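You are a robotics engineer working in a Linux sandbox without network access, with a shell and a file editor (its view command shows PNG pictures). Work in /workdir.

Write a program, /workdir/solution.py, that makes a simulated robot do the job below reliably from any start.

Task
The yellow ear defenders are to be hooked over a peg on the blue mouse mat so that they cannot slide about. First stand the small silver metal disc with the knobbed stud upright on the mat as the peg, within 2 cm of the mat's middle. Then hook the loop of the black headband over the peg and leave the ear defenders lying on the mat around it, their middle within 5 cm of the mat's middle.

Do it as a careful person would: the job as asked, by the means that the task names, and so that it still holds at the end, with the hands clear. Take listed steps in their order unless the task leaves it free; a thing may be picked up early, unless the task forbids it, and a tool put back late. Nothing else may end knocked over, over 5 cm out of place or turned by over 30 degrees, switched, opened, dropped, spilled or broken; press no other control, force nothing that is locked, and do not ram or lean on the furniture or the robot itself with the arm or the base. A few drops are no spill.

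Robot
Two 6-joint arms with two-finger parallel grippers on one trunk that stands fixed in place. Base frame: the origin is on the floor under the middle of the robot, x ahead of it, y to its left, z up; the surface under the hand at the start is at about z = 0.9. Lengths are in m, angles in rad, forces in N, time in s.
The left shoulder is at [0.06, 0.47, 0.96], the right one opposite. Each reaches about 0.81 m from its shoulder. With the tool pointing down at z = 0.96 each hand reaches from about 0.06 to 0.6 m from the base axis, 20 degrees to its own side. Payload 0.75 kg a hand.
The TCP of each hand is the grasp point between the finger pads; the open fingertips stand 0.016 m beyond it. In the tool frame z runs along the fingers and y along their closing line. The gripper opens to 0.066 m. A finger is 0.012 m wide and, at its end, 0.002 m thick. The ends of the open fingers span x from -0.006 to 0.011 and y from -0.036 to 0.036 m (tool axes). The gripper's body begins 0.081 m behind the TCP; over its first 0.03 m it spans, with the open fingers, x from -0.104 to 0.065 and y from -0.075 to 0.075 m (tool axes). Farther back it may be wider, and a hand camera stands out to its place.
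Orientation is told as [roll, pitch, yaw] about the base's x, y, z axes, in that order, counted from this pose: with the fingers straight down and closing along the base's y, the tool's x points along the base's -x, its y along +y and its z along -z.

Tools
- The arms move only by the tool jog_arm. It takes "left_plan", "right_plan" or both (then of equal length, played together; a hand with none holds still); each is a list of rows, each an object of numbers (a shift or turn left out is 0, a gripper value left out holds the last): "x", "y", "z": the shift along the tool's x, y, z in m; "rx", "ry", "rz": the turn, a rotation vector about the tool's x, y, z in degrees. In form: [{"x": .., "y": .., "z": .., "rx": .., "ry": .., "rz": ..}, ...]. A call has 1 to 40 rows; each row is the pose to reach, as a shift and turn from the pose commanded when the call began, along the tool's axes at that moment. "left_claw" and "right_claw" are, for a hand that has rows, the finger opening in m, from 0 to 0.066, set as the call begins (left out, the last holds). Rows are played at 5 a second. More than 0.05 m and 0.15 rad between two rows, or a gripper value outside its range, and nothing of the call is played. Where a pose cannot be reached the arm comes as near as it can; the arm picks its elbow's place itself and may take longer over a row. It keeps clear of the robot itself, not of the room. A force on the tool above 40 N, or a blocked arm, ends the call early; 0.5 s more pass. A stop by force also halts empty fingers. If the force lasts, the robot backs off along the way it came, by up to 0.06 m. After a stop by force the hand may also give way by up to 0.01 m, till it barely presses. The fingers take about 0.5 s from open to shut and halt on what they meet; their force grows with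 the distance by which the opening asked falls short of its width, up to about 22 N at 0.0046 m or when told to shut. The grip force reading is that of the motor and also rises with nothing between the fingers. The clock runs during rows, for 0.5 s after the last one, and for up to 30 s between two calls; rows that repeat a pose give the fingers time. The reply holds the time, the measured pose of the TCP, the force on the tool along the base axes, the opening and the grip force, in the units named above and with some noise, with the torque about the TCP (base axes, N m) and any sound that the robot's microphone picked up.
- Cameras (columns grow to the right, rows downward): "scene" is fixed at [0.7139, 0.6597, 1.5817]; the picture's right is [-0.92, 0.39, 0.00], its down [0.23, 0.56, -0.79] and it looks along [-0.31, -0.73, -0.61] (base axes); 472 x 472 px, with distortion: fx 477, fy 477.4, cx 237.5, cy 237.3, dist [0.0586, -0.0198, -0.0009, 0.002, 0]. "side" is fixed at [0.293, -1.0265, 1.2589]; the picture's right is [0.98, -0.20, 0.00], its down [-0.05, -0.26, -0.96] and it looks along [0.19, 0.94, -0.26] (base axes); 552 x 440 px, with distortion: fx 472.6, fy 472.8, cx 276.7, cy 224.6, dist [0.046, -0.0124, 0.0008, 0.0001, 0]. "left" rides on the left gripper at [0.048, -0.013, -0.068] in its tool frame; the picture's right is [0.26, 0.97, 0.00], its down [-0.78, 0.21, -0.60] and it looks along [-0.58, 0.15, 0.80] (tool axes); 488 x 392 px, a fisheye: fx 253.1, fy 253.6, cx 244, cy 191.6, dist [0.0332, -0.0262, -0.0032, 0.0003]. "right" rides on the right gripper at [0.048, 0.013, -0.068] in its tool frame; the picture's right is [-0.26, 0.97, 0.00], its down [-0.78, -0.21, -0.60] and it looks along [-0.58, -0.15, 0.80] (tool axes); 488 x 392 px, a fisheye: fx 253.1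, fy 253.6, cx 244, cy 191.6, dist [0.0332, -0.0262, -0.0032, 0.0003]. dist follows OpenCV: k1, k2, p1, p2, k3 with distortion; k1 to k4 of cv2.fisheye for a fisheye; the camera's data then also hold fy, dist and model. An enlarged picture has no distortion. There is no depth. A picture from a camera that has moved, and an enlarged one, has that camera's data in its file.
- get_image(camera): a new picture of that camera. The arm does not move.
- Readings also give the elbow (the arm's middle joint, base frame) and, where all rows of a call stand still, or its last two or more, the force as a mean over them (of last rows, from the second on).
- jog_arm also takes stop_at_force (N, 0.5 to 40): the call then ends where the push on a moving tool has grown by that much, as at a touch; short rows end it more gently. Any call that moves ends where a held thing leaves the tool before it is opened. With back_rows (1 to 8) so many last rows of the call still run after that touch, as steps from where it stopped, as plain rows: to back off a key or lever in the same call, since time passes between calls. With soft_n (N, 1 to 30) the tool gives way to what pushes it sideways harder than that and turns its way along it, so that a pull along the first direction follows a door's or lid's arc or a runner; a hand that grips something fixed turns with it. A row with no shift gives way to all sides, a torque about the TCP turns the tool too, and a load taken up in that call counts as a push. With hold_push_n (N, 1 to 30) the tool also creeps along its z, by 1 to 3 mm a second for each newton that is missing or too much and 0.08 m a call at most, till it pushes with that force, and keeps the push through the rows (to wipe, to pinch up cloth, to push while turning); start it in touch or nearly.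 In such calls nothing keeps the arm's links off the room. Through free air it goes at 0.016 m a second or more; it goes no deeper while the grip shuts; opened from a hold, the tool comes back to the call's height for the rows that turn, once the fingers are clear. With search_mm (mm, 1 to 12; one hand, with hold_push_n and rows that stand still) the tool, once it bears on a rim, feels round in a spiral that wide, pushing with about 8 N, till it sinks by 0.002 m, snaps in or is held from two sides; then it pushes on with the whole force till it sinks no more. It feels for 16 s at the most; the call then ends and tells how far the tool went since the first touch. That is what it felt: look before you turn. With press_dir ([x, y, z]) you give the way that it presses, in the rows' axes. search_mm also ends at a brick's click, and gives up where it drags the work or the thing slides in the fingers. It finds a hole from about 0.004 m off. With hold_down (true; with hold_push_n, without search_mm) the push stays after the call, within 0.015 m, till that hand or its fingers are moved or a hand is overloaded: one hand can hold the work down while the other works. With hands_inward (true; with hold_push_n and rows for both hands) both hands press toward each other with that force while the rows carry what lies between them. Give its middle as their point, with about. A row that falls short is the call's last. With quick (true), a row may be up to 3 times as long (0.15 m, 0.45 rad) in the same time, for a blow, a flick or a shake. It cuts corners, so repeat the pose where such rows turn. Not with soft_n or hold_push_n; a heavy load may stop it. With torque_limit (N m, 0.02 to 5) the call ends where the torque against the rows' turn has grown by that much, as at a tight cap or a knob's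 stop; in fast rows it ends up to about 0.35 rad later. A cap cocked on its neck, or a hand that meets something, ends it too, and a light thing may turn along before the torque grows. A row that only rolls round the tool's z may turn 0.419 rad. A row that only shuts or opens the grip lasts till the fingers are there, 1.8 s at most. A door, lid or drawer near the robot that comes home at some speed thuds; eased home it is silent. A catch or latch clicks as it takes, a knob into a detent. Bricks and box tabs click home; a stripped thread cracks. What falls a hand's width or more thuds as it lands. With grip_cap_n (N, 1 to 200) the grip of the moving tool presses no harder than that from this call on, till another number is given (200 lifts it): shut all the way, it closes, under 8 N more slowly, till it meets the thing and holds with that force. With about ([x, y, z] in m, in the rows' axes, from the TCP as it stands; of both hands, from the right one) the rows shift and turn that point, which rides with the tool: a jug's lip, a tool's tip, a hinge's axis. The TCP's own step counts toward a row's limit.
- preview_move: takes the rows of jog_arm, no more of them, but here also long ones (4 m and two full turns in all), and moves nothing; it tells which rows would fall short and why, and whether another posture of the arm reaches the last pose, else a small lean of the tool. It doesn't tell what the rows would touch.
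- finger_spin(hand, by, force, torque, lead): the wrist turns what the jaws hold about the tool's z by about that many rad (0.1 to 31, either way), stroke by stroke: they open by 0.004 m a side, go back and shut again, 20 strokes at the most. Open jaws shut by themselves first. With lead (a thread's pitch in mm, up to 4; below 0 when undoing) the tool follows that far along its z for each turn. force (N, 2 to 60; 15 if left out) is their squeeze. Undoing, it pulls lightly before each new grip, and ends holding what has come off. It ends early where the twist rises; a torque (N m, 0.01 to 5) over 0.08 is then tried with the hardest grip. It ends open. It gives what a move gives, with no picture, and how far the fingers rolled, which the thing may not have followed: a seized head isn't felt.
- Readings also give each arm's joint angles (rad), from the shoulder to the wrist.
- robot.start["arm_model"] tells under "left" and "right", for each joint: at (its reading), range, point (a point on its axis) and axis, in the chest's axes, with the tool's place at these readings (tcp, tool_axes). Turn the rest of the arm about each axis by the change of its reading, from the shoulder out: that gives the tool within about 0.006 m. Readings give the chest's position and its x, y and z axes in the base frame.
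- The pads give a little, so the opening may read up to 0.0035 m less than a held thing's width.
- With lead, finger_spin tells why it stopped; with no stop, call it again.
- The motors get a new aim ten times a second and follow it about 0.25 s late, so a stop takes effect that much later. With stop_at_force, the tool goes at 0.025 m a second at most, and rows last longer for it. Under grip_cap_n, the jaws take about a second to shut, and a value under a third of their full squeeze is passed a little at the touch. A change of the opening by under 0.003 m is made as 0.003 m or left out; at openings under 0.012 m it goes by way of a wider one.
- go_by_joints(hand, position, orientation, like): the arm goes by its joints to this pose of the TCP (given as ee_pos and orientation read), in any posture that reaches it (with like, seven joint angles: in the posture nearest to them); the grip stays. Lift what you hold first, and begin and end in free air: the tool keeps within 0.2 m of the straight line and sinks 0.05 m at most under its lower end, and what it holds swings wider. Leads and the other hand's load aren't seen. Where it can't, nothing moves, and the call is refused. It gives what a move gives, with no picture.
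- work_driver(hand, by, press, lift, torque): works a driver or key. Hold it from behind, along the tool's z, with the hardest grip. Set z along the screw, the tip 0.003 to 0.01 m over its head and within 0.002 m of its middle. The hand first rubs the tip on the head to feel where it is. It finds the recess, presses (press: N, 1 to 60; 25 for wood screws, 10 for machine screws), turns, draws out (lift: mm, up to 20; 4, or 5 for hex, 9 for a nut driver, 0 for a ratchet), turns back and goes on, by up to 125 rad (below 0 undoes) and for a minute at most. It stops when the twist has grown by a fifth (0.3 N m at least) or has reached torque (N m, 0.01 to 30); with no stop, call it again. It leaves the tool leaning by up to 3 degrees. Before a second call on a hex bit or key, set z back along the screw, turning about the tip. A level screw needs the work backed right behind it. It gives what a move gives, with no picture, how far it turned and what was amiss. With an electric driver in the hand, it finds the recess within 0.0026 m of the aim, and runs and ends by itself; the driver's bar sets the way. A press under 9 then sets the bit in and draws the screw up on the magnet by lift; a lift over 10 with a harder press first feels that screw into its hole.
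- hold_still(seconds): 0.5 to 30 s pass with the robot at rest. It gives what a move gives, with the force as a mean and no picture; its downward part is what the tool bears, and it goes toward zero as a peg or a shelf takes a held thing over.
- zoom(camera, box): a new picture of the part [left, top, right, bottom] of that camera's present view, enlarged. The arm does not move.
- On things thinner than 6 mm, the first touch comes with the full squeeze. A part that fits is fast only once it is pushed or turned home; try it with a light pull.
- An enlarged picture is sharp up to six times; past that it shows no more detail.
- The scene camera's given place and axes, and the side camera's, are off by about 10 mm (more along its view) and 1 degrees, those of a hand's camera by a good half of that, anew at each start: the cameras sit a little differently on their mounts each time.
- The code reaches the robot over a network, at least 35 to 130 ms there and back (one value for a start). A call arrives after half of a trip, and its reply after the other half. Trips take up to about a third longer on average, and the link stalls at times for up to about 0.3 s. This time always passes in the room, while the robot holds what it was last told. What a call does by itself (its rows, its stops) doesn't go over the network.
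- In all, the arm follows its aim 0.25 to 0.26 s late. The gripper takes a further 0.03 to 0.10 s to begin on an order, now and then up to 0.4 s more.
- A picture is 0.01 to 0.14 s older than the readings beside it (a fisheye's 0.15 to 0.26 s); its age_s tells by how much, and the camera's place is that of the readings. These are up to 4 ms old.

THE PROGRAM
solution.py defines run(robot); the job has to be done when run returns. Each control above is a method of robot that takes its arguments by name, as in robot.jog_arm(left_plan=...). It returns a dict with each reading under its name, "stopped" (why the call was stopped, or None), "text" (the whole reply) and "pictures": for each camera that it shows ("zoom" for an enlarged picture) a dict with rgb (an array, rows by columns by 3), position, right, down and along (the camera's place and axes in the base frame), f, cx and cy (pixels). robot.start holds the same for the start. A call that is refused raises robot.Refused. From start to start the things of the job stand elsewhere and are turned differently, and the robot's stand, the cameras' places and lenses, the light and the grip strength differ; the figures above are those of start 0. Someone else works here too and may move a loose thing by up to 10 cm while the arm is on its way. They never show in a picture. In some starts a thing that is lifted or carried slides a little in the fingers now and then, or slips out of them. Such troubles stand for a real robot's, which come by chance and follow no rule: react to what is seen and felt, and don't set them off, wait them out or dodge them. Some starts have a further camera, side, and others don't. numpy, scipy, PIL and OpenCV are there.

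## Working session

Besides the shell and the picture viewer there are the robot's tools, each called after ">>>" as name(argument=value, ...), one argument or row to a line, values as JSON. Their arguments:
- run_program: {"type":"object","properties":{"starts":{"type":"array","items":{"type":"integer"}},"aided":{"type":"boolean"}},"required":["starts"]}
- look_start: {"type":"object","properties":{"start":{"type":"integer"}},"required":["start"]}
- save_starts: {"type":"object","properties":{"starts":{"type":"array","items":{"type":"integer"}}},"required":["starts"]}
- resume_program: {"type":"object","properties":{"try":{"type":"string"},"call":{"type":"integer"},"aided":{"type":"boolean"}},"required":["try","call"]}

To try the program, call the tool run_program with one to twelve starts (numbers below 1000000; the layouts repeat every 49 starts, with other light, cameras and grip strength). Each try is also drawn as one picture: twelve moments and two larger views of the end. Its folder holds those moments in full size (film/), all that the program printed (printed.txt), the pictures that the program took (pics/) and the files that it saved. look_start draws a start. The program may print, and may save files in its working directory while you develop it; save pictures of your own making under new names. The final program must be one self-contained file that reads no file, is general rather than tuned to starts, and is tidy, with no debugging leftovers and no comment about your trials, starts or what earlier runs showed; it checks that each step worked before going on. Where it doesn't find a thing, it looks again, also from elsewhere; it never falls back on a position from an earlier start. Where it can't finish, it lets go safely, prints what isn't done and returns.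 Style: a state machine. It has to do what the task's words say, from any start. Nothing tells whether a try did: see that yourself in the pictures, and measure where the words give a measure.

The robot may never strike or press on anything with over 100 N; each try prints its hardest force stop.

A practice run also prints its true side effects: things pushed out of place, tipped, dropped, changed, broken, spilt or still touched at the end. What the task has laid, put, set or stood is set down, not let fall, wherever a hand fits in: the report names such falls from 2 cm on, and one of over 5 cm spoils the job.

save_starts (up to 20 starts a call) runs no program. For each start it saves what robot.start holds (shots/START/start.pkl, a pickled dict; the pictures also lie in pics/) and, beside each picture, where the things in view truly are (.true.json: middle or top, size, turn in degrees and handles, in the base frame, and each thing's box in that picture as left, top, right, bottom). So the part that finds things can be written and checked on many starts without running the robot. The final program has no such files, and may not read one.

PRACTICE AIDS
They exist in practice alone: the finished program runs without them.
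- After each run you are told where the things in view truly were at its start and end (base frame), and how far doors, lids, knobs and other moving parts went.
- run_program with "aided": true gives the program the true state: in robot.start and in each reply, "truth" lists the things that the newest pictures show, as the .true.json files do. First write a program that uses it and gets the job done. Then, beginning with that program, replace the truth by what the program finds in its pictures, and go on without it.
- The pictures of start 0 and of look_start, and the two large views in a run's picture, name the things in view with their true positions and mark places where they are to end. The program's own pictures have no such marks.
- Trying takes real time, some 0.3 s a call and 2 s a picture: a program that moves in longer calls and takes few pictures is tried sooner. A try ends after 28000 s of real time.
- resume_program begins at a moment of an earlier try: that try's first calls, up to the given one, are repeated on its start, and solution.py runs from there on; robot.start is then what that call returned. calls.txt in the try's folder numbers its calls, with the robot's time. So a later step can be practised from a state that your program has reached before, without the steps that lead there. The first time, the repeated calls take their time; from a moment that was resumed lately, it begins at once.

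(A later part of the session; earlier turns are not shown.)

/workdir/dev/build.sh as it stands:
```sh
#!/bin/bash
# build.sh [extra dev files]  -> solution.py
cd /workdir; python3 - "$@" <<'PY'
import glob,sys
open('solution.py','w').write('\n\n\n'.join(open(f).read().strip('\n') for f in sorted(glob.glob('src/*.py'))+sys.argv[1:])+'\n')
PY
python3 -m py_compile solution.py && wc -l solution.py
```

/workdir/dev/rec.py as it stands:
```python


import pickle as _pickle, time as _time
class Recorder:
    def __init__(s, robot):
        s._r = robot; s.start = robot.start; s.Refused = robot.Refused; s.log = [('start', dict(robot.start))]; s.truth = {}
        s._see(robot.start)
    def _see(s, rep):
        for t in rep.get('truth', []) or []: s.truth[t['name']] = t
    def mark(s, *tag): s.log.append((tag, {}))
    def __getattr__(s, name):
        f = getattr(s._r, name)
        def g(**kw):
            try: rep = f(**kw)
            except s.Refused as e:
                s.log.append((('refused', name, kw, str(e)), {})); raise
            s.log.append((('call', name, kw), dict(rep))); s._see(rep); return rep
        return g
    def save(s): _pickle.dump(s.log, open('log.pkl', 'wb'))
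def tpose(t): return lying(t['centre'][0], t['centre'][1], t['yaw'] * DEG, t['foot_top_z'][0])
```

```bash
cd /workdir && cat src/50_arms.py src/60_plans.py
```

```text
# ---------------------------------------------------------------- the arms

SHOULDERS = {"left": np.array([0.06, 0.47, 0.96]), "right": np.array([0.06, -0.47, 0.96])}
UPPER_ARM, FOREARM, HAND_LENGTH = np.array([0.0595, 0.0, 0.3]), 0.3, 0.2
UPPER_LENGTH, UPPER_BEND = np.linalg.norm(UPPER_ARM), np.arctan2(UPPER_ARM[0], UPPER_ARM[2])
# The joint ranges that are used: inside the real ones, off the straight wrist, and off the stretched
# elbow, where the joints' friction reads as a large force.
JOINT_LOW = np.array([-2.0, -1.2, 0.61, -1.8, 0.3, -2.88])
JOINT_HIGH = np.array([2.0, 1.16, 2.7, 1.8, 2.08, 2.88])
COMMAND_LOW = np.array([-3.0, -1.8, 0.33, -3.0, 0.1, -3.04])
COMMAND_HIGH = np.array([3.0, 1.215, 3.0, 3.0, 2.19, 3.04])
TRIM_GAIN = np.array([0.5, 0.8, 0.6, 0.3, 0.3, 0.3])
WIDE_OPEN = 0.066


def link_poses(side, joints):
    """The poses of the elbow, the wrist and the tool."""
    q = np.moveaxis(joints, -1, 0)
    elbow = shift(*SHOULDERS[side]) @ turn("z", q[0]) @ turn("y", q[1]) @ shift(*UPPER_ARM) @ turn("y", q[2])
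    wrist = elbow @ shift(z=FOREARM) @ turn("z", q[3]) @ turn("y", q[4])
    return elbow, wrist, wrist @ shift(z=HAND_LENGTH) @ turn("z", q[5])


def joints_for(side, tool):
    """The joint angles for tool poses; out of reach, the elbow comes out stretched."""
    x, y, z = np.moveaxis(tool[..., :3, 3] - HAND_LENGTH * tool[..., :3, 2] - SHOULDERS[side], -1, 0)
    cosine = (x * x + y * y + z * z - UPPER_LENGTH ** 2 - FOREARM ** 2) / (2 * UPPER_LENGTH * FOREARM)
    fold = np.arccos(cosine.clip(-1, 1))
    swing = np.arctan2(y, x)
    lift = (np.arctan2(np.hypot(x, y), z) - UPPER_BEND
            - np.arctan2(FOREARM * np.sin(fold), UPPER_LENGTH + FOREARM * np.cos(fold)))
    elbow = fold + UPPER_BEND
    wrist = turn("y", -lift - elbow) @ turn("z", -swing) @ tool
    return np.stack([swing, lift, elbow, np.arctan2(wrist[..., 1, 2], wrist[..., 0, 2]),
                     np.arccos(wrist[..., 2, 2].clip(-1, 1)), np.arctan2(wrist[..., 2, 1], -wrist[..., 2, 0])], -1)


def slack(joints):
    """How far the joint that is nearest to an end of its range lies inside it."""
    return np.minimum(joints - JOINT_LOW, JOINT_HIGH - joints).min(-1)


def joint_lag(side, joints, rising):
    """By how much sag and friction keep each joint off its command, as it rises or falls."""
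    reach = np.linalg.norm(spot(link_poses(side, joints)[2]) - SHOULDERS[side][:2])
    return np.where(rising, [-0.003, 0.014 * reach, 0.001, 0, 0, 0], [0.003, 0.085 * reach, 0.014, 0, 0, 0])


def straight(start, end, step=0.02, angle=0.1):
    """Poses along a straight line, turning the short way."""
    rotvec = rotvec_of(inverse(start) @ end)
    offset = end[:3, 3] - start[:3, 3]
    count = int(max(np.linalg.norm(offset) / step, np.linalg.norm(rotvec) / angle)) + 1
    shares = np.arange(1, count + 1) / count
    return np.array([shift(*share * offset) @ start @ nudge(share * rotvec) for share in shares])


def by_joints(side, start, end):
    """Joint angles from start to end, in steps that the arm takes in one row."""
    moved = np.linalg.norm(np.diff(link_poses(side, np.linspace(start, end, 9))[2][:, :3, 3], axis=0), axis=1).sum()
    return np.linspace(start, end, int(max(moved / 0.035, np.abs(end - start).max() / 0.11)) + 2)


class Setback(Exception):
    """A step did not go as planned."""


class Arm:
    """One arm. Poses given to it are true ones: it allows for what its camera has shown of its errors."""

    def __init__(self, robot, readings, side):
        self.robot, self.readings, self.side = robot, readings, side
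        self.aim = self.reading
        self.trim = np.zeros(6)
        self.rising = np.ones(6, bool)
        self.tilt = np.zeros(3)
        self.tilt_doubt = 0.07
        self.rise = 0.0
        self.told_mount = self.mount = None
        self.mount_score = -1.0
        self.shunned = []

    @property
    def reading(self):
        rotation = Rotation.from_euler("xyz", self.readings[self.side + "_orientation"])
        return make_pose(rotation, self.readings[self.side + "_ee_pos"]) @ turn("y", np.pi)

    @property
    def opening(self):
        return self.readings[self.side + "_grip_width"]

    @property
    def pose(self):
        return self.true_pose(self.reading)

    def roll(self, tool):
        return turn("z", joints_for(self.side, tool)[..., 5])

    def true_pose(self, reading):
        """The hand's error in aim arises before the last joint, so it does not roll with the tool."""
        roll = self.roll(reading)
        return shift(z=self.rise) @ reading @ inverse(roll) @ nudge(self.tilt) @ roll

    def joints(self, pose):
        """The joint angles that read when the tool truly has this pose."""
        roll = self.roll(pose)
        return joints_for(self.side, shift(z=-self.rise) @ pose @ inverse(roll) @ nudge(-self.tilt) @ roll)

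    def correct(self, correction):
        """Takes in how the hand's true pose differs from the believed one."""
        pose, roll = correction @ self.pose, self.roll(self.reading)
        self.tilt = rotvec_of(roll @ inverse(self.reading) @ pose @ inverse(roll))
        self.rise = pose[2, 3] - self.reading[2, 3]
        self.tilt_doubt = 0.025

    def eased(self, pose):
        """The pose, leaned a little toward the shoulder where the elbow would else be stretched."""
        axis = np.cross(SHOULDERS[self.side] - pose[:3, 3], pose[:3, 2])
        for angle in np.arange(0, 12, 0.5) * DEG:
            leaned = turned_about(pose[:3, 3], angle * axis / np.linalg.norm(axis)) @ pose
            if self.joints(leaned)[2] > JOINT_LOW[2] - 0.03:
                return leaned
        return pose

    def outside(self, tools, opening):
        """Points on the hand and under the forearm, for each of the tool's poses."""
        elbow, wrist, _ = link_poses(self.side, self.joints(tools))
        forearm = np.linspace(wrist[..., :3, 3], elbow[..., :3, 3], 6, axis=-2) - [0, 0, 0.035]
        return np.concatenate([apply(tools, hand_points(opening)), forearm], -2)

    def shape(self):
        """The room that the arm takes up, in the base frame."""
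        elbow, wrist, _ = link_poses(self.side, joints_for(self.side, self.reading))
        ends = [SHOULDERS[self.side] - [0, 0, 0.05], elbow[:3, 3], wrist[:3, 3]]
        around = box(*[(-0.04, 0.04)] * 3)
        pieces = [np.vstack([a + around, b + around]) for a, b in zip(ends, ends[1:])]
        pieces += [apply(self.pose, box(*sides)) for sides in HAND_BOXES]
        pieces += [apply(self.pose, piece.points) for piece in finger_shape(self.opening)]
        return [solid(points, BLACK, "arm") for points in pieces]

    def call(self, name, **arguments):
        reply = getattr(self.robot, name)(**arguments)
        self.readings.update(reply)
        return reply

    def play(self, aims, opening=None, **options):
        """Sends commanded poses as rows. Gives why they were stopped, if they were."""
        claw = {} if opening is None else {self.side + "_claw": float(opening)}
        for first in range(0, len(aims), 40):
            batch = aims[first:first + 40]
            rows = [dict(zip(("x", "y", "z", "rx", "ry", "rz"), map(float, np.r_[step[:3, 3], rotvec_of(step) / DEG])))
                    for step in inverse(self.aim) @ batch]
            stopped = self.call("jog_arm", **{self.side + "_plan": rows}, **claw, **options)["stopped"]
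            self.aim = self.reading if stopped else batch[-1]
            if stopped:
                self.trim[:] = 0
                return stopped
        return None

    def drive(self, path, opening=None, touching=False):
        """Moves through joint angles, leading each joint's command by its lag."""
        last = start = joints_for(self.side, self.reading)
        if slack(path).min() < min(slack(start), 0) - 0.18:
            raise Setback(f"the {self.side} arm does not reach there")
        aims = [self.aim]
        for joints in path:
            moving = np.abs(joints - last) > 0.002
            self.rising = np.where(moving, joints > last, self.rising)
            last = np.where(moving, joints, last)
            command = (joints - joint_lag(self.side, joints, self.rising) - self.trim).clip(COMMAND_LOW, COMMAND_HIGH)
            aims.extend(straight(aims[-1], link_poses(self.side, command)[2], 0.048, 0.145))
        stopped = self.play(np.array(aims[1:] + aims[-1:]), opening)
        if stopped:
            raise Setback(stopped)
        if not touching:
            reached = joints_for(self.side, self.reading)
            misses = (reached - path[-1]) * (np.abs(path[-1] - start) > 0.002)
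            self.trim = (self.trim + TRIM_GAIN * misses).clip(-0.03, 0.03)

    def follow(self, poses, opening=None, touching=False):
        self.drive(self.joints(np.array([self.eased(pose) for pose in poses])), opening, touching)

    def move(self, pose, opening=None, step=0.02, within=0.003):
        """Goes straight to a pose, and corrects what is left of the way."""
        self.follow(straight(self.pose, pose, step), opening)
        for _ in range(3):
            if np.linalg.norm(self.pose[:3, 3] - pose[:3, 3]) < within:
                break
            self.follow(pose[None])

    def travel(self, pose, things, opening=WIDE_OPEN):
        """Takes the empty hand to a pose by its joints, raising the arm where something is in the way."""
        path = by_joints(self.side, joints_for(self.side, self.reading), self.joints(self.eased(pose)))
        raises = np.arange(0, 0.6, 0.04)
        tools = self.true_pose(link_poses(self.side, path[:, None] - raises[:, None] * np.eye(6)[1])[2])
        points = self.outside(tools, WIDE_OPEN)
        room = np.minimum(clearance(points, things), points[..., 2].min(-1) - BENCH - 0.02)
        needed = raises[np.argmax((room > 0.035) | (raises == raises[-1]), axis=1)]
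        needed = (needed - 0.04 * np.abs(np.subtract.outer(*[np.arange(len(path))] * 2))).max(1)
        raised = path - needed[:, None] * np.eye(6)[1]
        self.drive(np.vstack([by_joints(self.side, path[0], raised[0])[1:], raised[1:],
                              by_joints(self.side, raised[-1], path[-1])[1:]]), opening)

    def set_opening(self, opening, rows=4, **options):
        self.play(np.array([self.aim] * rows), opening, **options)

    def take_view(self):
        """A picture from the hand's camera, posed as truly as is known, with the fingers masked."""
        view = View(self.call("get_image", camera=self.side)["pictures"][self.side])
        if self.told_mount is None:
            self.told_mount = inverse(self.reading) @ view.pose
        reading = view.pose @ inverse(self.told_mount)
        if self.mount is None or self.opening > 0.06:
            mount, score = find_mount(view, reading, self.opening)
            if score > self.mount_score:
                self.mount, self.mount_score = mount, score
        view.pose = self.true_pose(reading) @ self.mount
        view.hide(finger_shape(self.opening), self.true_pose(reading))
        return view

    def tool_in(self, view):
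        """Where the tool was when a picture was taken."""
        return view.pose @ inverse(self.mount)


def pointing(side, place, lean, roll=0.0):
    """The tool at a place, its fingers leaning away from the shoulder and its camera on the shoulder's side."""
    bearing = np.arctan2(*(place[:2] - SHOULDERS[side][:2])[::-1])
    return shift(*place) @ turn("z", bearing) @ turn("y", np.pi - lean) @ turn("z", roll)


def overlooking(side, inward, reach, height, lean):
    """High over the bench with the camera on it; the place is told from the shoulder, swung inward by an angle."""
    bearing = -np.sign(SHOULDERS[side][1]) * inward
    return pointing(side, SHOULDERS[side] + [reach * np.cos(bearing), reach * np.sin(bearing), height], lean)


# ---------------------------------------------------------------- grips

# A way to hold a thing: the grips (tool poses in the thing's frame) and their costs, the opening before the grip,
# the range of widths in it, the height of the carry, and the thing's feet and outside.
Load = namedtuple("Load", "name grips costs opening widths lift feet outside")
FLIPS = (0.0, np.pi)


def pinch(place, yaw, lean, twist=0.0, flip=0.0):
    """A grip from above with the fingertips just off the ground: they close along the y axis turned by yaw."""
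    tool = (shift(*place) @ turn("z", yaw) @ turn("x", -twist) @ turn("y", np.pi + lean) @ turn("z", flip)
            @ shift(-0.0025, 0, -0.006))
    tips = apply(tool, box((-0.0023, 0.0073), (-0.013, 0.013), (0.0183,)))
    return shift(z=0.0045 - tips[:, 2].min()) @ tool


def usable(choices, opening, keep_off=None):
    """The grips, and their costs, at which the hand is clear of the ground and of what it is to keep off."""
    grips, costs = (np.array(column) for column in zip(*choices))
    hand = hand_points(opening)
    points = apply(grips, hand)
    clear = (points[..., 2] > np.where(hand[:, 2] < -0.04, 0.014, -0.001)).all(-1)
    if keep_off is not None:
        clear &= keep_off(points).min(-1) > 0.007
    return grips[clear], costs[clear], opening


def peg_load():
    """Grips across the peg's disc."""
    yaws, leans = np.arange(0, 360, 15) * DEG, np.array([-44, -36, -27, -15, 0, 15, 27, 36, 44]) * DEG
    choices = [(pinch((0, 0), yaw, lean), (lean / 0.6) ** 2 + 0.4 * (lean > 0)) for yaw in yaws for lean in leans]
    rim = circle(PEG_RADIUS, 0.0, 8)
    return Load("peg", *usable(choices, WIDE_OPEN), (0.042, 0.056), 0.022, rim, rim * 1.3)


def band_load():
    """Grips on the headband, at angles from its crown. Its wall leans outward there; a twist is told beyond that."""
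    angles, leans = np.arange(-80, 81, 20) * DEG, np.array([-44, -34, -23, -12, 0, 12, 23, 34, 44]) * DEG
    choices = []
    for angle, lean, twist, flip in itertools.product(angles, leans, (0, 12 * DEG), FLIPS):
        place = (0.985 * BAND_RADIUS * np.sin(angle), LOOP_Y + BAND_RADIUS * np.cos(angle))
        choices.append((pinch(place, -angle, lean, (10 * DEG + twist) * np.cos(angle), flip),
                        (lean / 0.6) ** 2 + (angle / 1.1) ** 2 + (twist / 0.3 - 0.5) ** 2))
    feet = np.array([[-0.045, -0.055, 0], [0.045, -0.055, 0], [0, 0.09, 0]])
    cup = [[x, y, 0.02] for x, y in ((0.02, 0.0), (0.045, -0.004), (0.062, 0.0), (0.063, -0.045), (0.05, -0.085),
                                     (0.02, -0.096))]
    loop = np.vstack([circle(BAND_RADIUS + 0.004, 0.0, 12)[:4], np.zeros(3)]) + [0, LOOP_Y, 0.02 + PEG_HEIGHT]
    half = np.vstack([cup, loop])
    outside = np.vstack([half, half * [-1, 1, 1]])
    return Load("ears", *usable(choices, 0.032, off_cups), (0.004, 0.02), 0.03, feet, outside)


def cup_load(load):
    """Grips on one ear cup, with a finger between the cushions."""
    choices = [(shift(side * 0.039, -0.045, 0.041) @ turn("z", np.pi / 2) @ turn("y", np.pi - lean) @ turn("z", flip)
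                @ shift(-0.0025, 0, -0.031), (lean / 0.9) ** 2)
               for side, lean, flip in itertools.product((-1, 1), np.array([0, 15, 30, 42, 54, 66]) * DEG, FLIPS)]
    return Load("ears", *usable(choices, 0.062), (0.038, 0.056), 0.018, load.feet, load.outside)


def dragging_load(load, depth=0.017):
    """Slanting holds over the headband's upper edge. They reach farthest, but are not fit for lifting."""
    angles, leans = np.arange(-100, 101, 10) * DEG, np.arange(-54, 55, 6) * DEG
    choices = []
    for angle, lean, twist, flip in itertools.product(angles, leans, np.array([0, 15, 28, 38, 46]) * DEG, FLIPS):
        edge = BAND_FRAME @ turn("z", -angle) @ shift(0, BAND_RADIUS, BAND_HALF_WIDTH)
        grip = (edge @ turn("x", -twist) @ shift(y=depth * np.tan(twist) / 2) @ turn("y", np.pi + lean)
                @ turn("z", flip) @ shift(-0.0025, 0, depth / np.sqrt(np.cos(lean)) - 0.0183))
        choices.append((grip, (lean / 1.2) ** 2 + (twist / 1.2) ** 2 + (angle / 3) ** 2))
    return Load("ears", *usable(choices, 0.04, off_cups), (0.003, 0.036), 0.0, load.feet, load.outside)


LOADS = {"peg": peg_load(), "ears": band_load()}
# These serve only to bring the ear defenders to where the usual grips reach.
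BY_CUP, DRAGGED = cup_load(LOADS["ears"]), dragging_load(LOADS["ears"])


# ---------------------------------------------------------------- planning a carry

STAND_OFF = 0.075
# Other equipment stands at the back of the bench and to the right of the mat.
FARTHEST, PAST_THE_MAT = 0.81, 0.16
# Where in the loop the peg is to end: between the cups and the crown, told from the ear defenders' middle.
PEG_IN_LOOP = 0.03
RELAY_COST = 2.0
DRAG, ASIDE = 0.11, 0.2
CROSSING_PITCH = 13 * DEG
# The path holds the thing's poses as if on the ground; a carry that is not final ends on the bench.
Carry = namedtuple("Carry", "arm load grip path final")


def aloft(load, poses, others):
    """How a thing is carried above poses on the ground: low, but near the peg with the headband tipped up."""
    raised = shift(z=load.lift) @ poses
    if "peg" not in others or not load.lift:
        return raised
    return band_raised(raised, CROSSING_PITCH * ramp(-off_loop(poses, others["peg"]), -0.15, -0.1))


def goal_place(name, things):
    return shift(*spot(things["mat" if name == "peg" else "peg"]), BENCH + MAT_THICKNESS)


def goals_for(name, things):
    """The poses in which a thing may end, each with a cost."""
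    mat, poses = things["mat"], goal_place(name, things) @ turn("z", np.arange(0, 360, 15) * DEG)
    if name == "peg":
        return poses, np.zeros(len(poses))
    poses = poses @ shift(y=-PEG_IN_LOOP)
    overhang = mat_overhang(mat, apply(poses, LOADS[name].outside)).max(-1)
    return poses, 15 * overhang.clip(0) + (80 * (gap(poses, mat) - 0.034).clip(0)) ** 2


def stands_free(load, poses, others, margin):
    """Whether the thing, set down in these poses, would be clear of the others."""
    return clearance(apply(poses, load.outside) * [1, 1, 0] + [0, 0, BENCH + 0.01], others) > margin


def relays_for(load, things, near_edge):
    """Free poses on the bench at which a thing can be set down to be gripped anew, each with a cost."""
    x, y, yaw = (part.ravel() for part in np.meshgrid(np.arange(0.36, 0.66, 0.045), np.arange(-0.15, 0.3, 0.05),
                                                      np.arange(0, 360, 30) * DEG))
    poses = lying(x, y, yaw)
    feet = apply(poses, load.feet)
    free = (feet[..., 0].min(-1) > near_edge + 0.01) & (y > things["mat"][1, 3])
    free &= stands_free(load, poses, without(things, load.name), 0.03)
    poses[:, 2, 3] = floor_under(things, feet).mean(-1)
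    return poses[free], RELAY_COST + 0.8 * (mat_overhang(things["mat"], feet[free]).min(-1) < 0.015)


def room_for(points, others):
    return np.minimum(clearance(points, others), FARTHEST - points[..., 0].max(-1))


def leeway(load, joints):
    """The slack of the joints. To drag a thing, the arm may stretch a little farther than to carry it."""
    return slack(joints + np.eye(6)[2] * (0.0 if load.lift else 0.07))


def stance_costs(arm, load, poses, others):
    """For each pose of the thing and each grip, how awkward it is to take it up or set it down so.

    Stances like those of a carry that has gone wrong cost more, so that it is not repeated as it was.
    """
    tools = poses[:, None] @ load.grips
    costs = np.full(tools.shape[:2], np.inf)
    near = np.linalg.norm(tools[..., :3, 3] - HAND_LENGTH * tools[..., :3, 2] - SHOULDERS[arm.side], axis=-1) < 0.63
    lifted = shift(z=load.lift / 4) @ aloft(load, poses, others)[:, None] @ load.grips
    stages = np.array([tools[near], tools[near] @ shift(z=-STAND_OFF), lifted[near]])
    joints = arm.joints(stages)
    spare = leeway(load, joints).min(0)
    strain = 1.8 * ramp(-joints[..., 2].min(0), -1.05, -0.54) ** 2 + 0.5 * ramp(-spare, -0.15, 0.0)
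    strain += 0.15 * np.abs(joints[0, :, 3]) + 0.05 * np.abs(joints[0, :, 5])
    able = (spare > 0) & (np.ptp(joints, axis=0).max(-1) < 1.0)
    room = room_for(arm.outside(stages[:2, able], load.opening), others).min(0)
    strain[able] += np.where(room > 0.003, 0.5 * ramp(-room, -0.02, 0.0), np.inf)
    costs[near] = np.where(able, strain, np.inf)
    for tool in arm.shunned:
        costs += 0.6 * (np.abs((tools - tool) @ np.diag([0.1, 0.1, 0.1, 1.0])).max((-2, -1)) < 0.03)
    return costs + load.costs / 2


def find_path(arm, load, grip, start, end, others):
    """The best way with one bend that is in reach and clear, and what it costs beyond a straight one."""
    ring = circle(0.09, 0.0, 8)[:, :2]
    middle = (spot(start) + spot(end)) / 2
    bends = np.vstack([middle, middle + ring, middle + 1.8 * ring, spot(start) + ring, spot(end) + ring])
    bends, turned = np.repeat(bends, 3, axis=0), np.tile([0.5, 0.1, 0.9], len(bends))
    length = np.linalg.norm(bends - spot(start), axis=1) + np.linalg.norm(spot(end) - bends, axis=1)
    corners = np.stack(np.broadcast_arrays(np.r_[spot(start), 0.0], np.c_[bends, turned], np.r_[spot(end), 1.0]))
    x, y, share = np.concatenate([np.linspace(*corners[:2], 12, endpoint=False), np.linspace(*corners[1:], 13)]).T
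    floor = np.clip(start[2, 3], end[2, 3], BENCH + MAT_THICKNESS)
    poses = lying(x, y, yaw_of(start) + share * wrap(yaw_of(end) - yaw_of(start)), floor)
    tools = aloft(load, poses, others) @ grip
    joints = arm.joints(tools)
    able = (leeway(load, joints).min(1) > -0.02) & (np.abs(np.diff(joints, axis=1)).max((1, 2)) < 0.7)
    if not able.any():
        return None, np.inf
    poses = poses[able]
    swept = apply(poses, load.outside)
    room = room_for(np.concatenate([swept, arm.outside(tools[able], load.widths[1])], -2), others)
    room = np.minimum(room, swept[..., 1].min(-1) - others["mat"][1, 3] + PAST_THE_MAT)
    leaving, arriving = room[:, :1] + 0.25 * gap(poses, start), room[:, -1:] + 0.25 * gap(poses, end)
    lack = (np.minimum(leaving, arriving).clip(max=0.025) - room).max(1)
    clear = (lack < 0.012) & (room > leaving.clip(max=0.0) - 0.003).all(1)
    costs = (length[able] - gap(start, end) + 0.04 * np.abs(turned[able] - 0.5) + 30 * lack.clip(0)
             + 2 * ramp(-joints[able, :, 2].min(1), -0.82, -0.58) ** 2 + np.where(clear, 0.0, np.inf))
    return np.concatenate([poses[costs.argmin()], end[None]]), costs.min()


def bend(path, start):
    """The path stretched so that it begins at a slightly different place."""
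    error = np.r_[spot(start) - spot(path[0]), wrap(yaw_of(start) - yaw_of(path[0]))]
    x, y, yaw = np.linspace(error, np.zeros(3), len(path)).T
    return shift(x, y) @ path @ turn("z", yaw)


def way_costs(pose, poses):
    return gap(pose, poses) + 0.25 * wrap(yaw_of(pose) - yaw_of(poses)) ** 2


def cheapest_carry(arms, load, start, stops, totals, others):
    """The cheapest carry that has a path, with its stop and its cost. totals holds a cost per arm, stop and grip."""
    totals = totals + way_costs(start, stops)[:, None]
    order = np.argsort(totals, axis=2)[..., :5]
    totals = np.take_along_axis(totals, order, 2)
    best = None, None, np.inf
    for index in np.argsort(totals, axis=None)[:120]:
        which, stop, _ = place = np.unravel_index(index, totals.shape)
        if totals[place] + 0.2 >= best[2]:
            break
        grip = load.grips[order[place]]
        path, cost = find_path(arms[which], load, grip, start, stops[stop], others)
        if totals[place] + cost < best[2]:
            best = Carry(arms[which], load, grip, path, False), stop, totals[place] + cost
    return best


def plan_drag(arms, start, others):
    """A short pull that brings the ear defenders nearer to an arm; or None."""
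    for arm in sorted(arms, key=lambda arm: np.linalg.norm(spot(start) - SHOULDERS[arm.side][:2])):
        bearing = np.arctan2(*(SHOULDERS[arm.side][:2] - spot(start))[::-1]) + np.arange(-45, 46, 15) * DEG
        stops = shift(DRAG * np.cos(bearing), DRAG * np.sin(bearing)) @ start
        stops = stops[stands_free(DRAGGED, stops, others, 0.02)]
        stances = stance_costs(arm, DRAGGED, np.concatenate([start[None], stops]), others)
        carry = cheapest_carry([arm], DRAGGED, start, stops, (stances[0] + stances[1:])[None], others)[0]
        if carry is not None:
            return carry
    return None


def plan_carry(arms, name, things, near_edge, aside=False):
    """The first carry of the cheapest chain of carries that takes a thing to its goal, or aside; or None.

    The cost of going on from each relay is first estimated from the stances alone. A relay is taken
    only when a clear path onward from it has been found.
    """
    usual, others, start = LOADS[name], without(things, name), things[name]
    goals, goal_costs = goals_for(name, things)
    relays, relay_costs = relays_for(usual, things, near_edge)
    if aside:
        goals = relays[(gap(relays, things["mat"]) > ASIDE) & (gap(relays, things["peg"]) > ASIDE)]
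        goal_costs = np.zeros(len(goals))
    stops, own_costs = np.concatenate([goals, relays]), np.r_[goal_costs, relay_costs]

    def stances_for(load, poses):
        return np.array([stance_costs(arm, load, poses, others) for arm in arms])

    stances = stances_for(usual, stops)
    proven = np.arange(len(stops)) < len(goals)
    costs = np.where(proven, own_costs, np.inf)
    for _ in range(2):
        ends = np.isfinite(costs)
        landing = stances[:, ends] + costs[ends, None]
        onward = [(stances[:, k] + (landing + way_costs(stop, stops[ends])[:, None]).min(1, initial=np.inf)).min()
                  for k, stop in enumerate(stops)]
        costs = own_costs + np.where(proven, 0.0, np.add(onward, 0.3))

    for load in (usual, BY_CUP) if name == "ears" else (usual,):
        taking = stances_for(load, start[None])
        best = np.unique(np.argsort(taking[:, 0])[:, :60])
        load = load._replace(grips=load.grips[best], costs=load.costs[best])
        both_ends = taking[..., best] + stances_for(load, stops)
        for tried in range(8):
            ends = np.where(proven | (tried < 7), costs, np.inf)
            carry, stop, _ = cheapest_carry(arms, load, start, stops, both_ends + ends[:, None], others)
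            if carry is None:
                break
            if proven[stop]:
                return carry._replace(final=stop < len(goals) and not aside)
            totals = stances[:, [stop]] + stances + np.where(costs < costs[stop], costs, np.inf)[:, None]
            costs[stop] = own_costs[stop] + cheapest_carry(arms, usual, stops[stop], stops, totals, others)[2]
            proven[stop] = True
        if not aside:
            costs[:len(goals)] = np.inf
    return plan_drag(arms, start, others) if name == "ears" else None
```

```bash
cd /workdir && cat src/70_scene.py src/80_job.py
```

```text
# ---------------------------------------------------------------- what lies where

# For each thing: its title and shape, what may hide it, the least score, number and share of edges
# for a sighting, and its further test.
Kind = namedtuple("Kind", "title shape hidden_by score count shown backing")
KINDS = {"mat": Kind("the mat", MAT, ("ears", "peg"), 0.55, 40, 0.15, lambda view, mat: 1.0),
         "ears": Kind("the ear defenders", EARS, (), 0.55, 50, 0.25, ears_backing),
         "beaker": Kind("the beaker", BEAKER, ("ears",), 0.62, 35, 0.5, beaker_backing),
         "peg": Kind("the peg", PEG, ("ears", "beaker"), 0.55, 24, 0.5, peg_backing)}
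REACHES = (14, 10, 7, 5, 4, 3, 3)
PROPPED_PITCHES = np.array([7, 12, 17, 22]) * DEG
Sighting = namedtuple("Sighting", "pose correction score backing merit")


def titles(*names):
    return " and ".join(KINDS[name].title for name in names)


def doubts(name, place, yaw, tilt, heading, height):
    """The covariance for fit_lying. Round things keep their yaw; the beaker's mouth gives its own distance."""
    yaw = yaw if name in ("mat", "ears") else 1e-5
    height = 0.015 if name == "beaker" else height
    return np.diag([place, place, yaw, tilt, tilt, heading, height]) ** 2


def masked(view, name, things):
    """The view with the things blanked that may stand in front of the named one."""
    view = copy.copy(view)
    view.hidden = view.hidden.copy()
    for other in things.keys() & KINDS[name].hidden_by:
        view.hide(KINDS[other].shape, things[other], 2)
    return view


def guesses_for(view, name, things, area):
    """Poses from which to fit a thing. Next to the peg, the headband may be propped up on it."""
    if name == "mat":
        return guess_mat(view)
    if name == "ears":
        poses = guess_ears(view)
        believed = [lying(*spot(things[name]), yaw_of(things[name]))] if name in things else []
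        at_peg = [pose for pose in poses + believed if "peg" in things and off_loop(pose, things["peg"]) < 0.1]
        return poses + [band_raised(pose, pitch) for pose in at_peg for pitch in PROPPED_PITCHES]
    places = guess_round(view, KINDS[name].shape, area, lambda at: floor_under(things, at), 14)
    return [place @ turn("z", yaw_of(things.get(name, place))) for place in places]


def sightings(view, name, guesses, pivot, doubt, reaches=REACHES):
    """The fits from these guesses that pass for the thing, the best first."""
    kind, found = KINDS[name], []
    for guess in guesses:
        pose, correction, fit = fit_lying(view, kind.shape, guess, pivot, doubt, reaches)
        if fit.score < kind.score or fit.count < kind.count:
            continue
        pictured = inverse(correction) @ pose
        shown = fit.count / len(outline(view, kind.shape, pictured, masked=False).points)
        backing = kind.backing(view, pictured)
        if shown > kind.shown and backing > 0:
            found.append(Sighting(pose, correction, fit.score, backing, backing * fit.score * fit.count ** 0.15))
    return sorted(found, key=lambda one: -one.merit)


def search_for(view, name, things, area, pivot, doubt, reaches=REACHES):
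    """The sightings anywhere in an area. With no belief behind them, the picture has to bear them out."""
    seen = sightings(view, name, guesses_for(view, name, things, area), pivot, doubt, reaches)
    return [one for one in seen if one.backing >= 1]


def bare_mat_at(view, peg):
    """Whether the mat's blue shows where the peg's face should."""
    uv = view.pixels(np.vstack([circle(radius, DISC_HEIGHT) for radius in (0.012, 0.018)]), peg)
    shown = view.shows(uv)
    return shown.mean() > 0.4 and np.median(look_up(view.maps[BLUE], uv[shown])) > 0.6


def survey_view(view, tilt_doubt):
    """Searches a whole picture. The mat and the ear defenders also level the camera."""
    found, poses = {}, {}
    for name in KINDS:
        large = name in ("mat", "ears")
        clear = masked(view, name, poses)
        doubt = (doubts(name, 0.03, 0.2, 0.005 if view.levelled else tilt_doubt, 0.002, 0.01) if large
                 else doubts(name, 0.01, 0.0, 0.002, 0.001, 0.003))
        seen = search_for(clear, name, poses, WORK_AREA, view.pose[:3, 3], doubt, REACHES if large else (4, 3, 2, 2))
        if seen:
            found[name], poses[name] = seen[:3 if name == "peg" else 1], seen[0].pose
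            if large:
                view.level(seen[0].correction)
    return found


def most_agreed(seen):
    """The pose that the sightings from several pictures back best."""
    poses = np.array([one.pose for one in seen])
    weights = np.array([(one.score - 0.5) ** 2 for one in seen])
    return poses[np.argmax((gap(poses[:, None], poses) < 0.06) @ weights + 0.1 * weights)]


def viewing(arm, target, distance, roll=0.0):
    """A pose in reach from which the hand's camera has a target above the fingertips, as steeply as may be; or None."""
    for lean in np.arange(0, 66, 5) * DEG:
        pose = pointing(arm.side, target, lean, roll) @ shift(x=0.32 * distance - 0.026, z=-distance)
        if slack(arm.joints(pose)) > 0.08:
            return pose
    return None


class Scene:
    """The poses of the things, kept up to date from pictures."""

    def __init__(self):
        self.things = {}

    def sight(self, arm, view, name, search=True):
        """Finds a thing in a hand's picture, where it is believed to be or else around there.

        The first thing that is found in a picture also shows the hand's errors.
        """
        clear, pivot = masked(view, name, self.things), arm.tool_in(view)[:3, 3]
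        camera = (0.006, 0.0005, 0.002) if view.levelled else (arm.tilt_doubt, 0.005, 0.004)
        seen = sightings(clear, name, [self.things[name]], pivot, doubts(name, 0.012, 0.06, *camera))
        if search and not (seen and seen[0].score > 0.75):
            area = np.add.outer(spot(self.things[name]), [-0.14, 0.14])
            seen += search_for(clear, name, self.things, area, pivot, doubts(name, 0.02, 0.2, *camera))
        if seen:
            best = max(seen, key=lambda one: one.merit)
            self.things[name] = best.pose
            if not view.levelled:
                arm.correct(best.correction)
                view.level(best.correction)
        return bool(seen)

    def sight_held(self, arm, view, name, grip):
        """Finds how a thing hangs in the fingers; its weight may have turned it about them."""
        tool = arm.tool_in(view)
        rigid = tool @ inverse(grip)
        axis = np.cross([0, 0, 1], rigid[:3, 3] - tool[:3, 3])
        axis /= np.linalg.norm(axis) + 1e-9
        doubt, seen = doubts(name, 0.005, 0.08, 0.1, 0.001, 0.005), []
        for slide, swing, droop in itertools.product((0.0, 0.012), (0, -12, 12, -24, 24), (0, 9, -7, 18)):
            guess = shift(z=-slide) @ turned_about(tool[:3, 3], (droop * axis + swing * tool[:3, 1]) * DEG) @ rigid
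            seen += sightings(view, name, [guess], tool[:3, 3], doubt, (20,) + REACHES)
            seen.sort(key=lambda one: -one.merit)
            if seen and seen[0].score > 0.75:
                break
        self.things[name] = inverse(seen[0].correction) @ seen[0].pose if seen else rigid
        return bool(seen)


# ---------------------------------------------------------------- the job

# Places for a hand, as overlooking() takes them: out of the way, and for searching the bench.
PARKED = (0.1, 0.3, 0.22, 0.26)
OVERVIEWS = [(0.3, 0.35, 0.3, 0.33), (-0.15, 0.34, 0.28, 0.26), (0.6, 0.41, 0.3, 0.45), (0.8, 0.3, 0.22, 0.05),
             (0.1, 0.42, 0.3, 0.45), (0.3, 0.25, 0.22, 0.0)]
# For a close look: the fingertips' distance from the thing, and the hand's roll.
VIEWPOINTS = [(0.2, 0.0), (0.26, 0.5), (0.16, -0.7)]
NEEDED = {"mat", "ears", "peg"}
# What counts as a thing having been moved, and how far from the mat's middle each thing is accepted.
MOVED = 0.025
PEG_WHEN_SET, PEG_AT_END, EARS_AT_END = 0.011, 0.017, 0.044
MOST_SETBACKS, MOST_CARRIES, MOST_RETURNS = 14, 16, 3
STEPS = {"peg": "stand the peg in the middle of the mat", "ears": "hook the ear defenders over the peg"}


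class Job:
    """The state machine. Each state is a method that acts, checks the outcome and gives the next state."""

    def __init__(self, robot):
        self.robot = robot
        readings = dict(robot.start)
        self.arms = [Arm(robot, readings, side) for side in SHOULDERS]
        self.scene = Scene()
        self.things = self.scene.things
        self.first_pictures = dict(robot.start["pictures"])
        self.near_edge = None
        self.rejected = []
        self.away = set()
        self.looked = set()
        self.undone = list(STEPS)
        self.name = self.carry = self.active = None
        self.holding = self.beaker_checked = False
        self.sag = 0.0
        self.setbacks = self.carries = self.returns = 0

    def run(self):
        state = self.survey
        while state is not None:
            try:
                state = state()
            except (Setback, self.robot.Refused) as trouble:
                print(f"{state.__name__}: {str(trouble)[:120]}")
                self.setbacks += 1
                state = self.recover if self.holding or self.setbacks < MOST_SETBACKS + 4 else None
        for name in self.undone:
            print("not done:", STEPS[name])
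        if not self.undone:
            print("done: the ear defenders lie on the mat, hooked over the peg")

    # ------------------------------------------------------------ helpers

    def park(self, arm):
        if arm not in self.away:
            arm.travel(overlooking(arm.side, *PARKED), self.things)
            self.away.add(arm)

    def use(self, arm):
        """Clears the way for one arm."""
        for other in self.arms:
            if other is not arm:
                self.park(other)
        self.active = arm
        self.away.discard(arm)

    def withdraw(self):
        """Draws a hand that is low over the bench straight back along its fingers."""
        arm = self.active
        if arm is not None and arm.pose[2, 3] < BENCH + 0.075:
            arm.follow(straight(arm.pose, arm.pose @ shift(z=-STAND_OFF), 0.012))

    def fixed_views(self):
        """The fixed cameras' pictures, with the arms masked."""
        cameras = [name for name in self.robot.start["pictures"] if name not in SHOULDERS]
        views = [View(self.first_pictures.pop(name, None) or self.robot.get_image(camera=name)["pictures"][name])
                 for name in cameras]
        for view in views:
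            for arm in self.arms:
                view.hide(arm.shape(), shift())
        return views

    def look_at(self, names, arms):
        """Looks from one place after another till one picture shows all the named things. Gives that picture."""
        missing = names[:1]
        for (distance, roll), arm in itertools.product(VIEWPOINTS, arms):
            for _ in range(3):
                target = self.things[names[0]]
                viewpoint = viewing(arm, target[:3, 3] + [0, 0, 0.02], distance, roll)
                if viewpoint is None:
                    break
                self.use(arm)
                arm.travel(viewpoint, self.things)
                view = arm.take_view()
                missing = [name for name in names if not self.scene.sight(arm, view, name)]
                if gap(target, self.things[names[0]]) < 0.05:
                    break
            if not missing:
                return view
        self.rejected += [(name, self.things.pop(name)) for name in missing]
        raise Setback(f"did not see {titles(*missing)} where expected")

    def arms_near(self, name):
        """The arms that can look at a thing, the nearer one first."""
        distances = {arm: np.linalg.norm(spot(self.things[name]) - SHOULDERS[arm.side][:2]) for arm in self.arms}
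        farthest = max(0.75, min(distances.values()))
        return [arm for arm in sorted(self.arms, key=distances.get) if distances[arm] <= farthest]

    def check_beaker(self, arm):
        """Looks closely at the beaker, so that the arm can keep clear of it."""
        viewpoint = viewing(arm, self.things["beaker"][:3, 3] + [0, 0, BEAKER_HEIGHT], 0.17)
        if viewpoint is not None:
            arm.travel(viewpoint, self.things)
            view = arm.take_view()
            view.level(shift())
            self.beaker_checked = self.scene.sight(arm, view, "beaker")

    def carried_tool(self, poses):
        carry = self.carry
        return shift(z=self.sag) @ aloft(carry.load, poses, without(self.things, self.name)) @ carry.grip

    def gripping(self):
        least, most = self.carry.load.widths
        return least < self.carry.arm.opening < most

    def check_hold(self):
        """Makes sure of the hold, and allows for how the thing now sits in the fingers. Gives the picture."""
        arm, load, grip = self.carry[:3]
        if not self.gripping():
            raise Setback(f"lost hold of {titles(self.name)}")
        view = arm.take_view()
        self.scene.sight_held(arm, view, self.name, grip)
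        hanging = grip @ inverse(arm.tool_in(view)) @ self.things[self.name]
        level = turned_about(grip[:3, 3], tipped(hanging)) @ hanging
        self.sag = np.clip((apply(level, load.feet) - apply(hanging, load.feet))[:, 2].max() - 0.006, 0.0, 0.03)
        self.carry = self.carry._replace(grip=inverse(level) @ grip)
        return view

    def aim(self, view):
        """Gives the shift by which the picture shows the goal to be off its believed place."""
        arm, things = self.carry.arm, self.things
        before, mat = goal_place(self.name, things), things["mat"]
        self.scene.sight(arm, view, "mat")
        if self.name == "ears":
            things["peg"] = shift(*spot(things["mat"]) - spot(mat)) @ things["peg"]
            seen = self.scene.sight(arm, view, "peg", search=False)
            if not seen and bare_mat_at(masked(view, "peg", things), things["peg"]):
                raise Setback("the peg is gone from the middle of the mat")
        if gap(before, goal_place(self.name, things)) > MOVED:
            raise Setback("found the goal in another place")
        return goal_place(self.name, things) @ inverse(before)

    # ------------------------------------------------------------ states

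    def survey(self):
        """Searches whole pictures, from more and more places, till each thing is found."""
        seen = {name: [] for name in KINDS}
        for overview in OVERVIEWS:
            findings = [survey_view(view, 0.02) for view in self.fixed_views()]
            for arm in self.arms:
                arm.travel(overlooking(arm.side, *overview), self.things)
                self.away.discard(arm)
                findings.append(survey_view(arm.take_view(), arm.tilt_doubt))
            for found in findings:
                for name, ones in found.items():
                    seen[name] += [one for one in ones if not any(
                        name == other == "peg" and gap(one.pose, pose) < 0.04 for other, pose in self.rejected)]
            if all(ones or name in self.things for name, ones in seen.items()):
                break
        self.things.update({name: most_agreed(ones) for name, ones in seen.items() if ones and name not in self.things})
        if not NEEDED <= self.things.keys():
            self.rejected.clear()
            raise Setback(f"did not find {titles(*NEEDED - self.things.keys())}")
        if self.near_edge is None:
            self.near_edge = min(apply(self.things[name], points)[:, 0].min() for name, points in (
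                ("mat", MAT[0].points), ("peg", LOADS["peg"].feet), ("ears", LOADS["ears"].feet)))
        return self.inspect

    def inspect(self):
        """Looks at the mat, and tells from what lies on it which step is due."""
        things = self.things
        names = ["mat"] + [name for name in ("ears", "peg") if gap(things[name], things["mat"]) < 0.12]
        self.look_at(names, self.arms_near("mat"))
        hooked = off_loop(things["ears"], things["peg"]) < BAND_RADIUS - PEG_RADIUS - 0.004
        if gap(things["peg"], things["mat"]) > (PEG_AT_END if hooked else PEG_WHEN_SET):
            self.undone = ["peg", "ears"]
        else:
            self.undone = [] if hooked and gap(things["ears"], things["mat"]) < EARS_AT_END else ["ears"]
        if not self.undone:
            return self.finish
        self.name, self.carry = self.undone[0], None
        self.looked.clear()
        return self.locate

    def locate(self):
        """Looks closely at the thing to be carried, and at what stands next to it."""
        arms = [self.carry.arm] if self.carry else self.arms_near(self.name)
        view = self.look_at([self.name], arms)
        if self.name == "peg" and gap(self.things["ears"], self.things["peg"]) < 0.3:
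            self.scene.sight(self.active, view, "ears")
        if "beaker" in self.things and not self.beaker_checked and self.active is self.arms_near("beaker")[0]:
            self.check_beaker(self.active)
        self.looked.add(self.active)
        return self.plan

    def plan(self):
        """Picks the arm, the grip and the way. Where the ear defenders block the peg, they are put aside."""
        if self.carries >= MOST_CARRIES or self.setbacks >= MOST_SETBACKS:
            return self.finish
        things, self.returns = self.things, 0
        self.carry = plan_carry(self.arms, self.name, things, self.near_edge, aside=self.name != self.undone[0])
        if self.carry is not None:
            return self.approach if self.carry.arm in self.looked else self.locate
        if self.name == "peg" and min(gap(things["ears"], things[name]) for name in ("peg", "mat")) < ASIDE:
            self.name = "ears"
            self.looked.clear()
            return self.locate
        raise Setback(f"found no way to carry {titles(self.name)}")

    def approach(self):
        """Brings the open fingers around the thing, looking again at each stage."""
        arm, load, grip, path, _ = self.carry
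        self.use(arm)
        arm.travel(self.things[self.name] @ grip @ shift(z=-STAND_OFF), self.things, load.opening)
        for back in (0.03, 0.0, 0.0):
            if not self.scene.sight(arm, arm.take_view(), self.name, search=back > 0) and back > 0:
                raise Setback(f"lost sight of {titles(self.name)}")
            thing = self.things[self.name]
            if gap(thing, path[0]) > MOVED or abs(wrap(yaw_of(thing) - yaw_of(path[0]))) > 0.2:
                raise Setback(f"found {titles(self.name)} in another place")
            if np.linalg.norm((thing @ grip - arm.pose)[:3, 3]) > 0.003:
                arm.move(thing @ grip @ shift(z=-back), step=0.012)
        self.carry = self.carry._replace(path=bend(path, self.things[self.name]))
        return self.grasp

    def grasp(self):
        """Shuts the fingers: firmly to lift, lightly to drag."""
        arm, load = self.carry[:2]
        self.carries += 1
        self.holding, self.sag = True, 0.0
        arm.set_opening(0.0, **({"rows": 4, "grip_cap_n": 200} if load.lift else {"rows": 9, "grip_cap_n": 4}))
        if not self.gripping():
            raise Setback(f"the fingers missed {titles(self.name)}")
        return self.lift if load.lift else self.drag

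    def drag(self):
        """Pulls the ear defenders nearer over the bench; where they come to lie is looked at afterward."""
        arm, _, grip, path, _ = self.carry
        arm.follow(path[1::2] @ grip, touching=True)
        return self.let_go

    def lift(self):
        """Raises the thing just off the ground, so that it would not fall far."""
        self.carry.arm.move(self.carried_tool(self.carry.path[0]), step=0.008, within=0.005)
        self.check_hold()
        return self.convey

    def convey(self):
        """Carries the thing along its path, stopping to look before the headband crosses the peg and at the end."""
        arm, load, _, path, final = self.carry
        free = stands_free(load, path, without(self.things, self.name), 0.02)
        stops = [len(path) - 1]
        if final and free.any() and not free[-1]:
            stops.insert(0, np.flatnonzero(free)[-1])
        first = 0
        for stop in stops:
            tools = self.carried_tool(path[first:stop + 1])
            arm.follow(np.concatenate([straight(arm.pose, tools[0]), tools[1:]]))
            view = self.check_hold()
            if final:
                path[stop:] = self.aim(view) @ path[stop:]
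            first = stop
        return self.set_down

    def set_down(self):
        """Lowers the thing till it bears on the ground."""
        arm, load, grip, path, _ = self.carry
        arm.move(self.carried_tool(path[-1]), step=0.01)
        arm.move(shift(z=0.008 + self.sag) @ path[-1] @ grip, step=0.008)
        arm.follow(straight(arm.pose, shift(z=-0.002) @ path[-1] @ grip, 0.005), touching=True)
        if arm.pose[2, 3] - (path[-1] @ grip)[2, 3] > 0.012:
            raise Setback(f"could not set {titles(self.name)} down")
        return self.let_go

    def let_go(self):
        """Opens the fingers and draws them straight back."""
        arm, load, grip, _, final = self.carry
        pose = arm.pose @ inverse(grip)
        floor = floor_under(self.things, apply(pose, load.feet)).mean()
        self.things[self.name] = lying(*spot(pose), yaw_of(pose), floor)
        self.holding = False
        arm.set_opening(load.opening, rows=4 if load.lift else 7)
        self.withdraw()
        self.carry = None
        self.looked.clear()
        return self.inspect if final or self.returns or self.name != self.undone[0] else self.locate

    def recover(self):
        """After a setback: takes a held thing back to a free place, clears the hand and looks anew."""
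        if self.carry is not None and not self.returns:
            self.carry.arm.shunned.extend(self.carry.path[[0, -1]] @ self.carry.grip)
        if self.holding:
            arm, load, grip, path, _ = self.carry
            self.returns += 1
            if not load.lift or self.returns > MOST_RETURNS:
                return self.let_go
            arm.call("hold_still", seconds=0.5)
            if not self.gripping():
                return self.let_go
            here = np.argmin(gap(path @ grip, arm.pose))
            free = stands_free(load, path[:here + 1], without(self.things, self.name), 0.015)
            back = np.flatnonzero(np.r_[True, free[1:]])[-1] if self.returns < MOST_RETURNS else here
            self.carry = self.carry._replace(path=path[back:here + 1][::-1].copy(), final=False)
            return self.convey if back < here else self.set_down
        self.withdraw()
        if self.setbacks >= MOST_SETBACKS:
            return self.finish
        return self.inspect if NEEDED <= self.things.keys() else self.survey

    def finish(self):
        """Takes both hands clear."""
        for arm in self.arms:
            self.park(arm)
        return None


def run(robot):
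    Job(robot).run()
```

```bash
cd /workdir && cat dev/fault.py dev/noside.py && dev/build.sh dev/noside.py dev/fault.py dev/rec.py dev/log.py && awk 'length>120' src/*.py | wc -l && ls runs | tail -8
```

```text
import os as _os
_rng = np.random.default_rng(int.from_bytes(_os.urandom(4), 'little'))
_Job = Job
class Job(_Job):
    dropped = False
    def convey(self):
        arm, load, _, path, final = self.carry
        if self.name != 'ears' or not final or self.dropped: return _Job.convey(self)
        self.dropped = True
        k = int(_rng.choice(np.flatnonzero(np.abs(off_loop(path, self.things['peg']) - BAND_RADIUS) < 0.025)))
        tools = self.carried_tool(path[:k + 1])
        arm.follow(np.concatenate([straight(arm.pose, tools[0]), tools[1:]]))
        print('FAULT drop, %.0f mm short' % (1000 * gap(path[k], path[-1])))
        arm.set_opening(0.03); arm.follow(straight(arm.pose, arm.pose @ shift(z=-0.04), 0.012)); arm.set_opening(0.0)
        self.carry = self.carry._replace(grip=self.carry.grip @ shift(z=-0.04))
        raise Setback('dropped')
_JobS = Job
class Job(_JobS):
    def __init__(self, robot):
        robot.start = dict(robot.start, pictures={k: v for k, v in robot.start['pictures'].items() if k != 'side'})
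        _JobS.__init__(self, robot)
1673 solution.py
0
019_start70
019_start71
020_start64
020_start73
020_start74
020_start76
020_start78
020_start82
```

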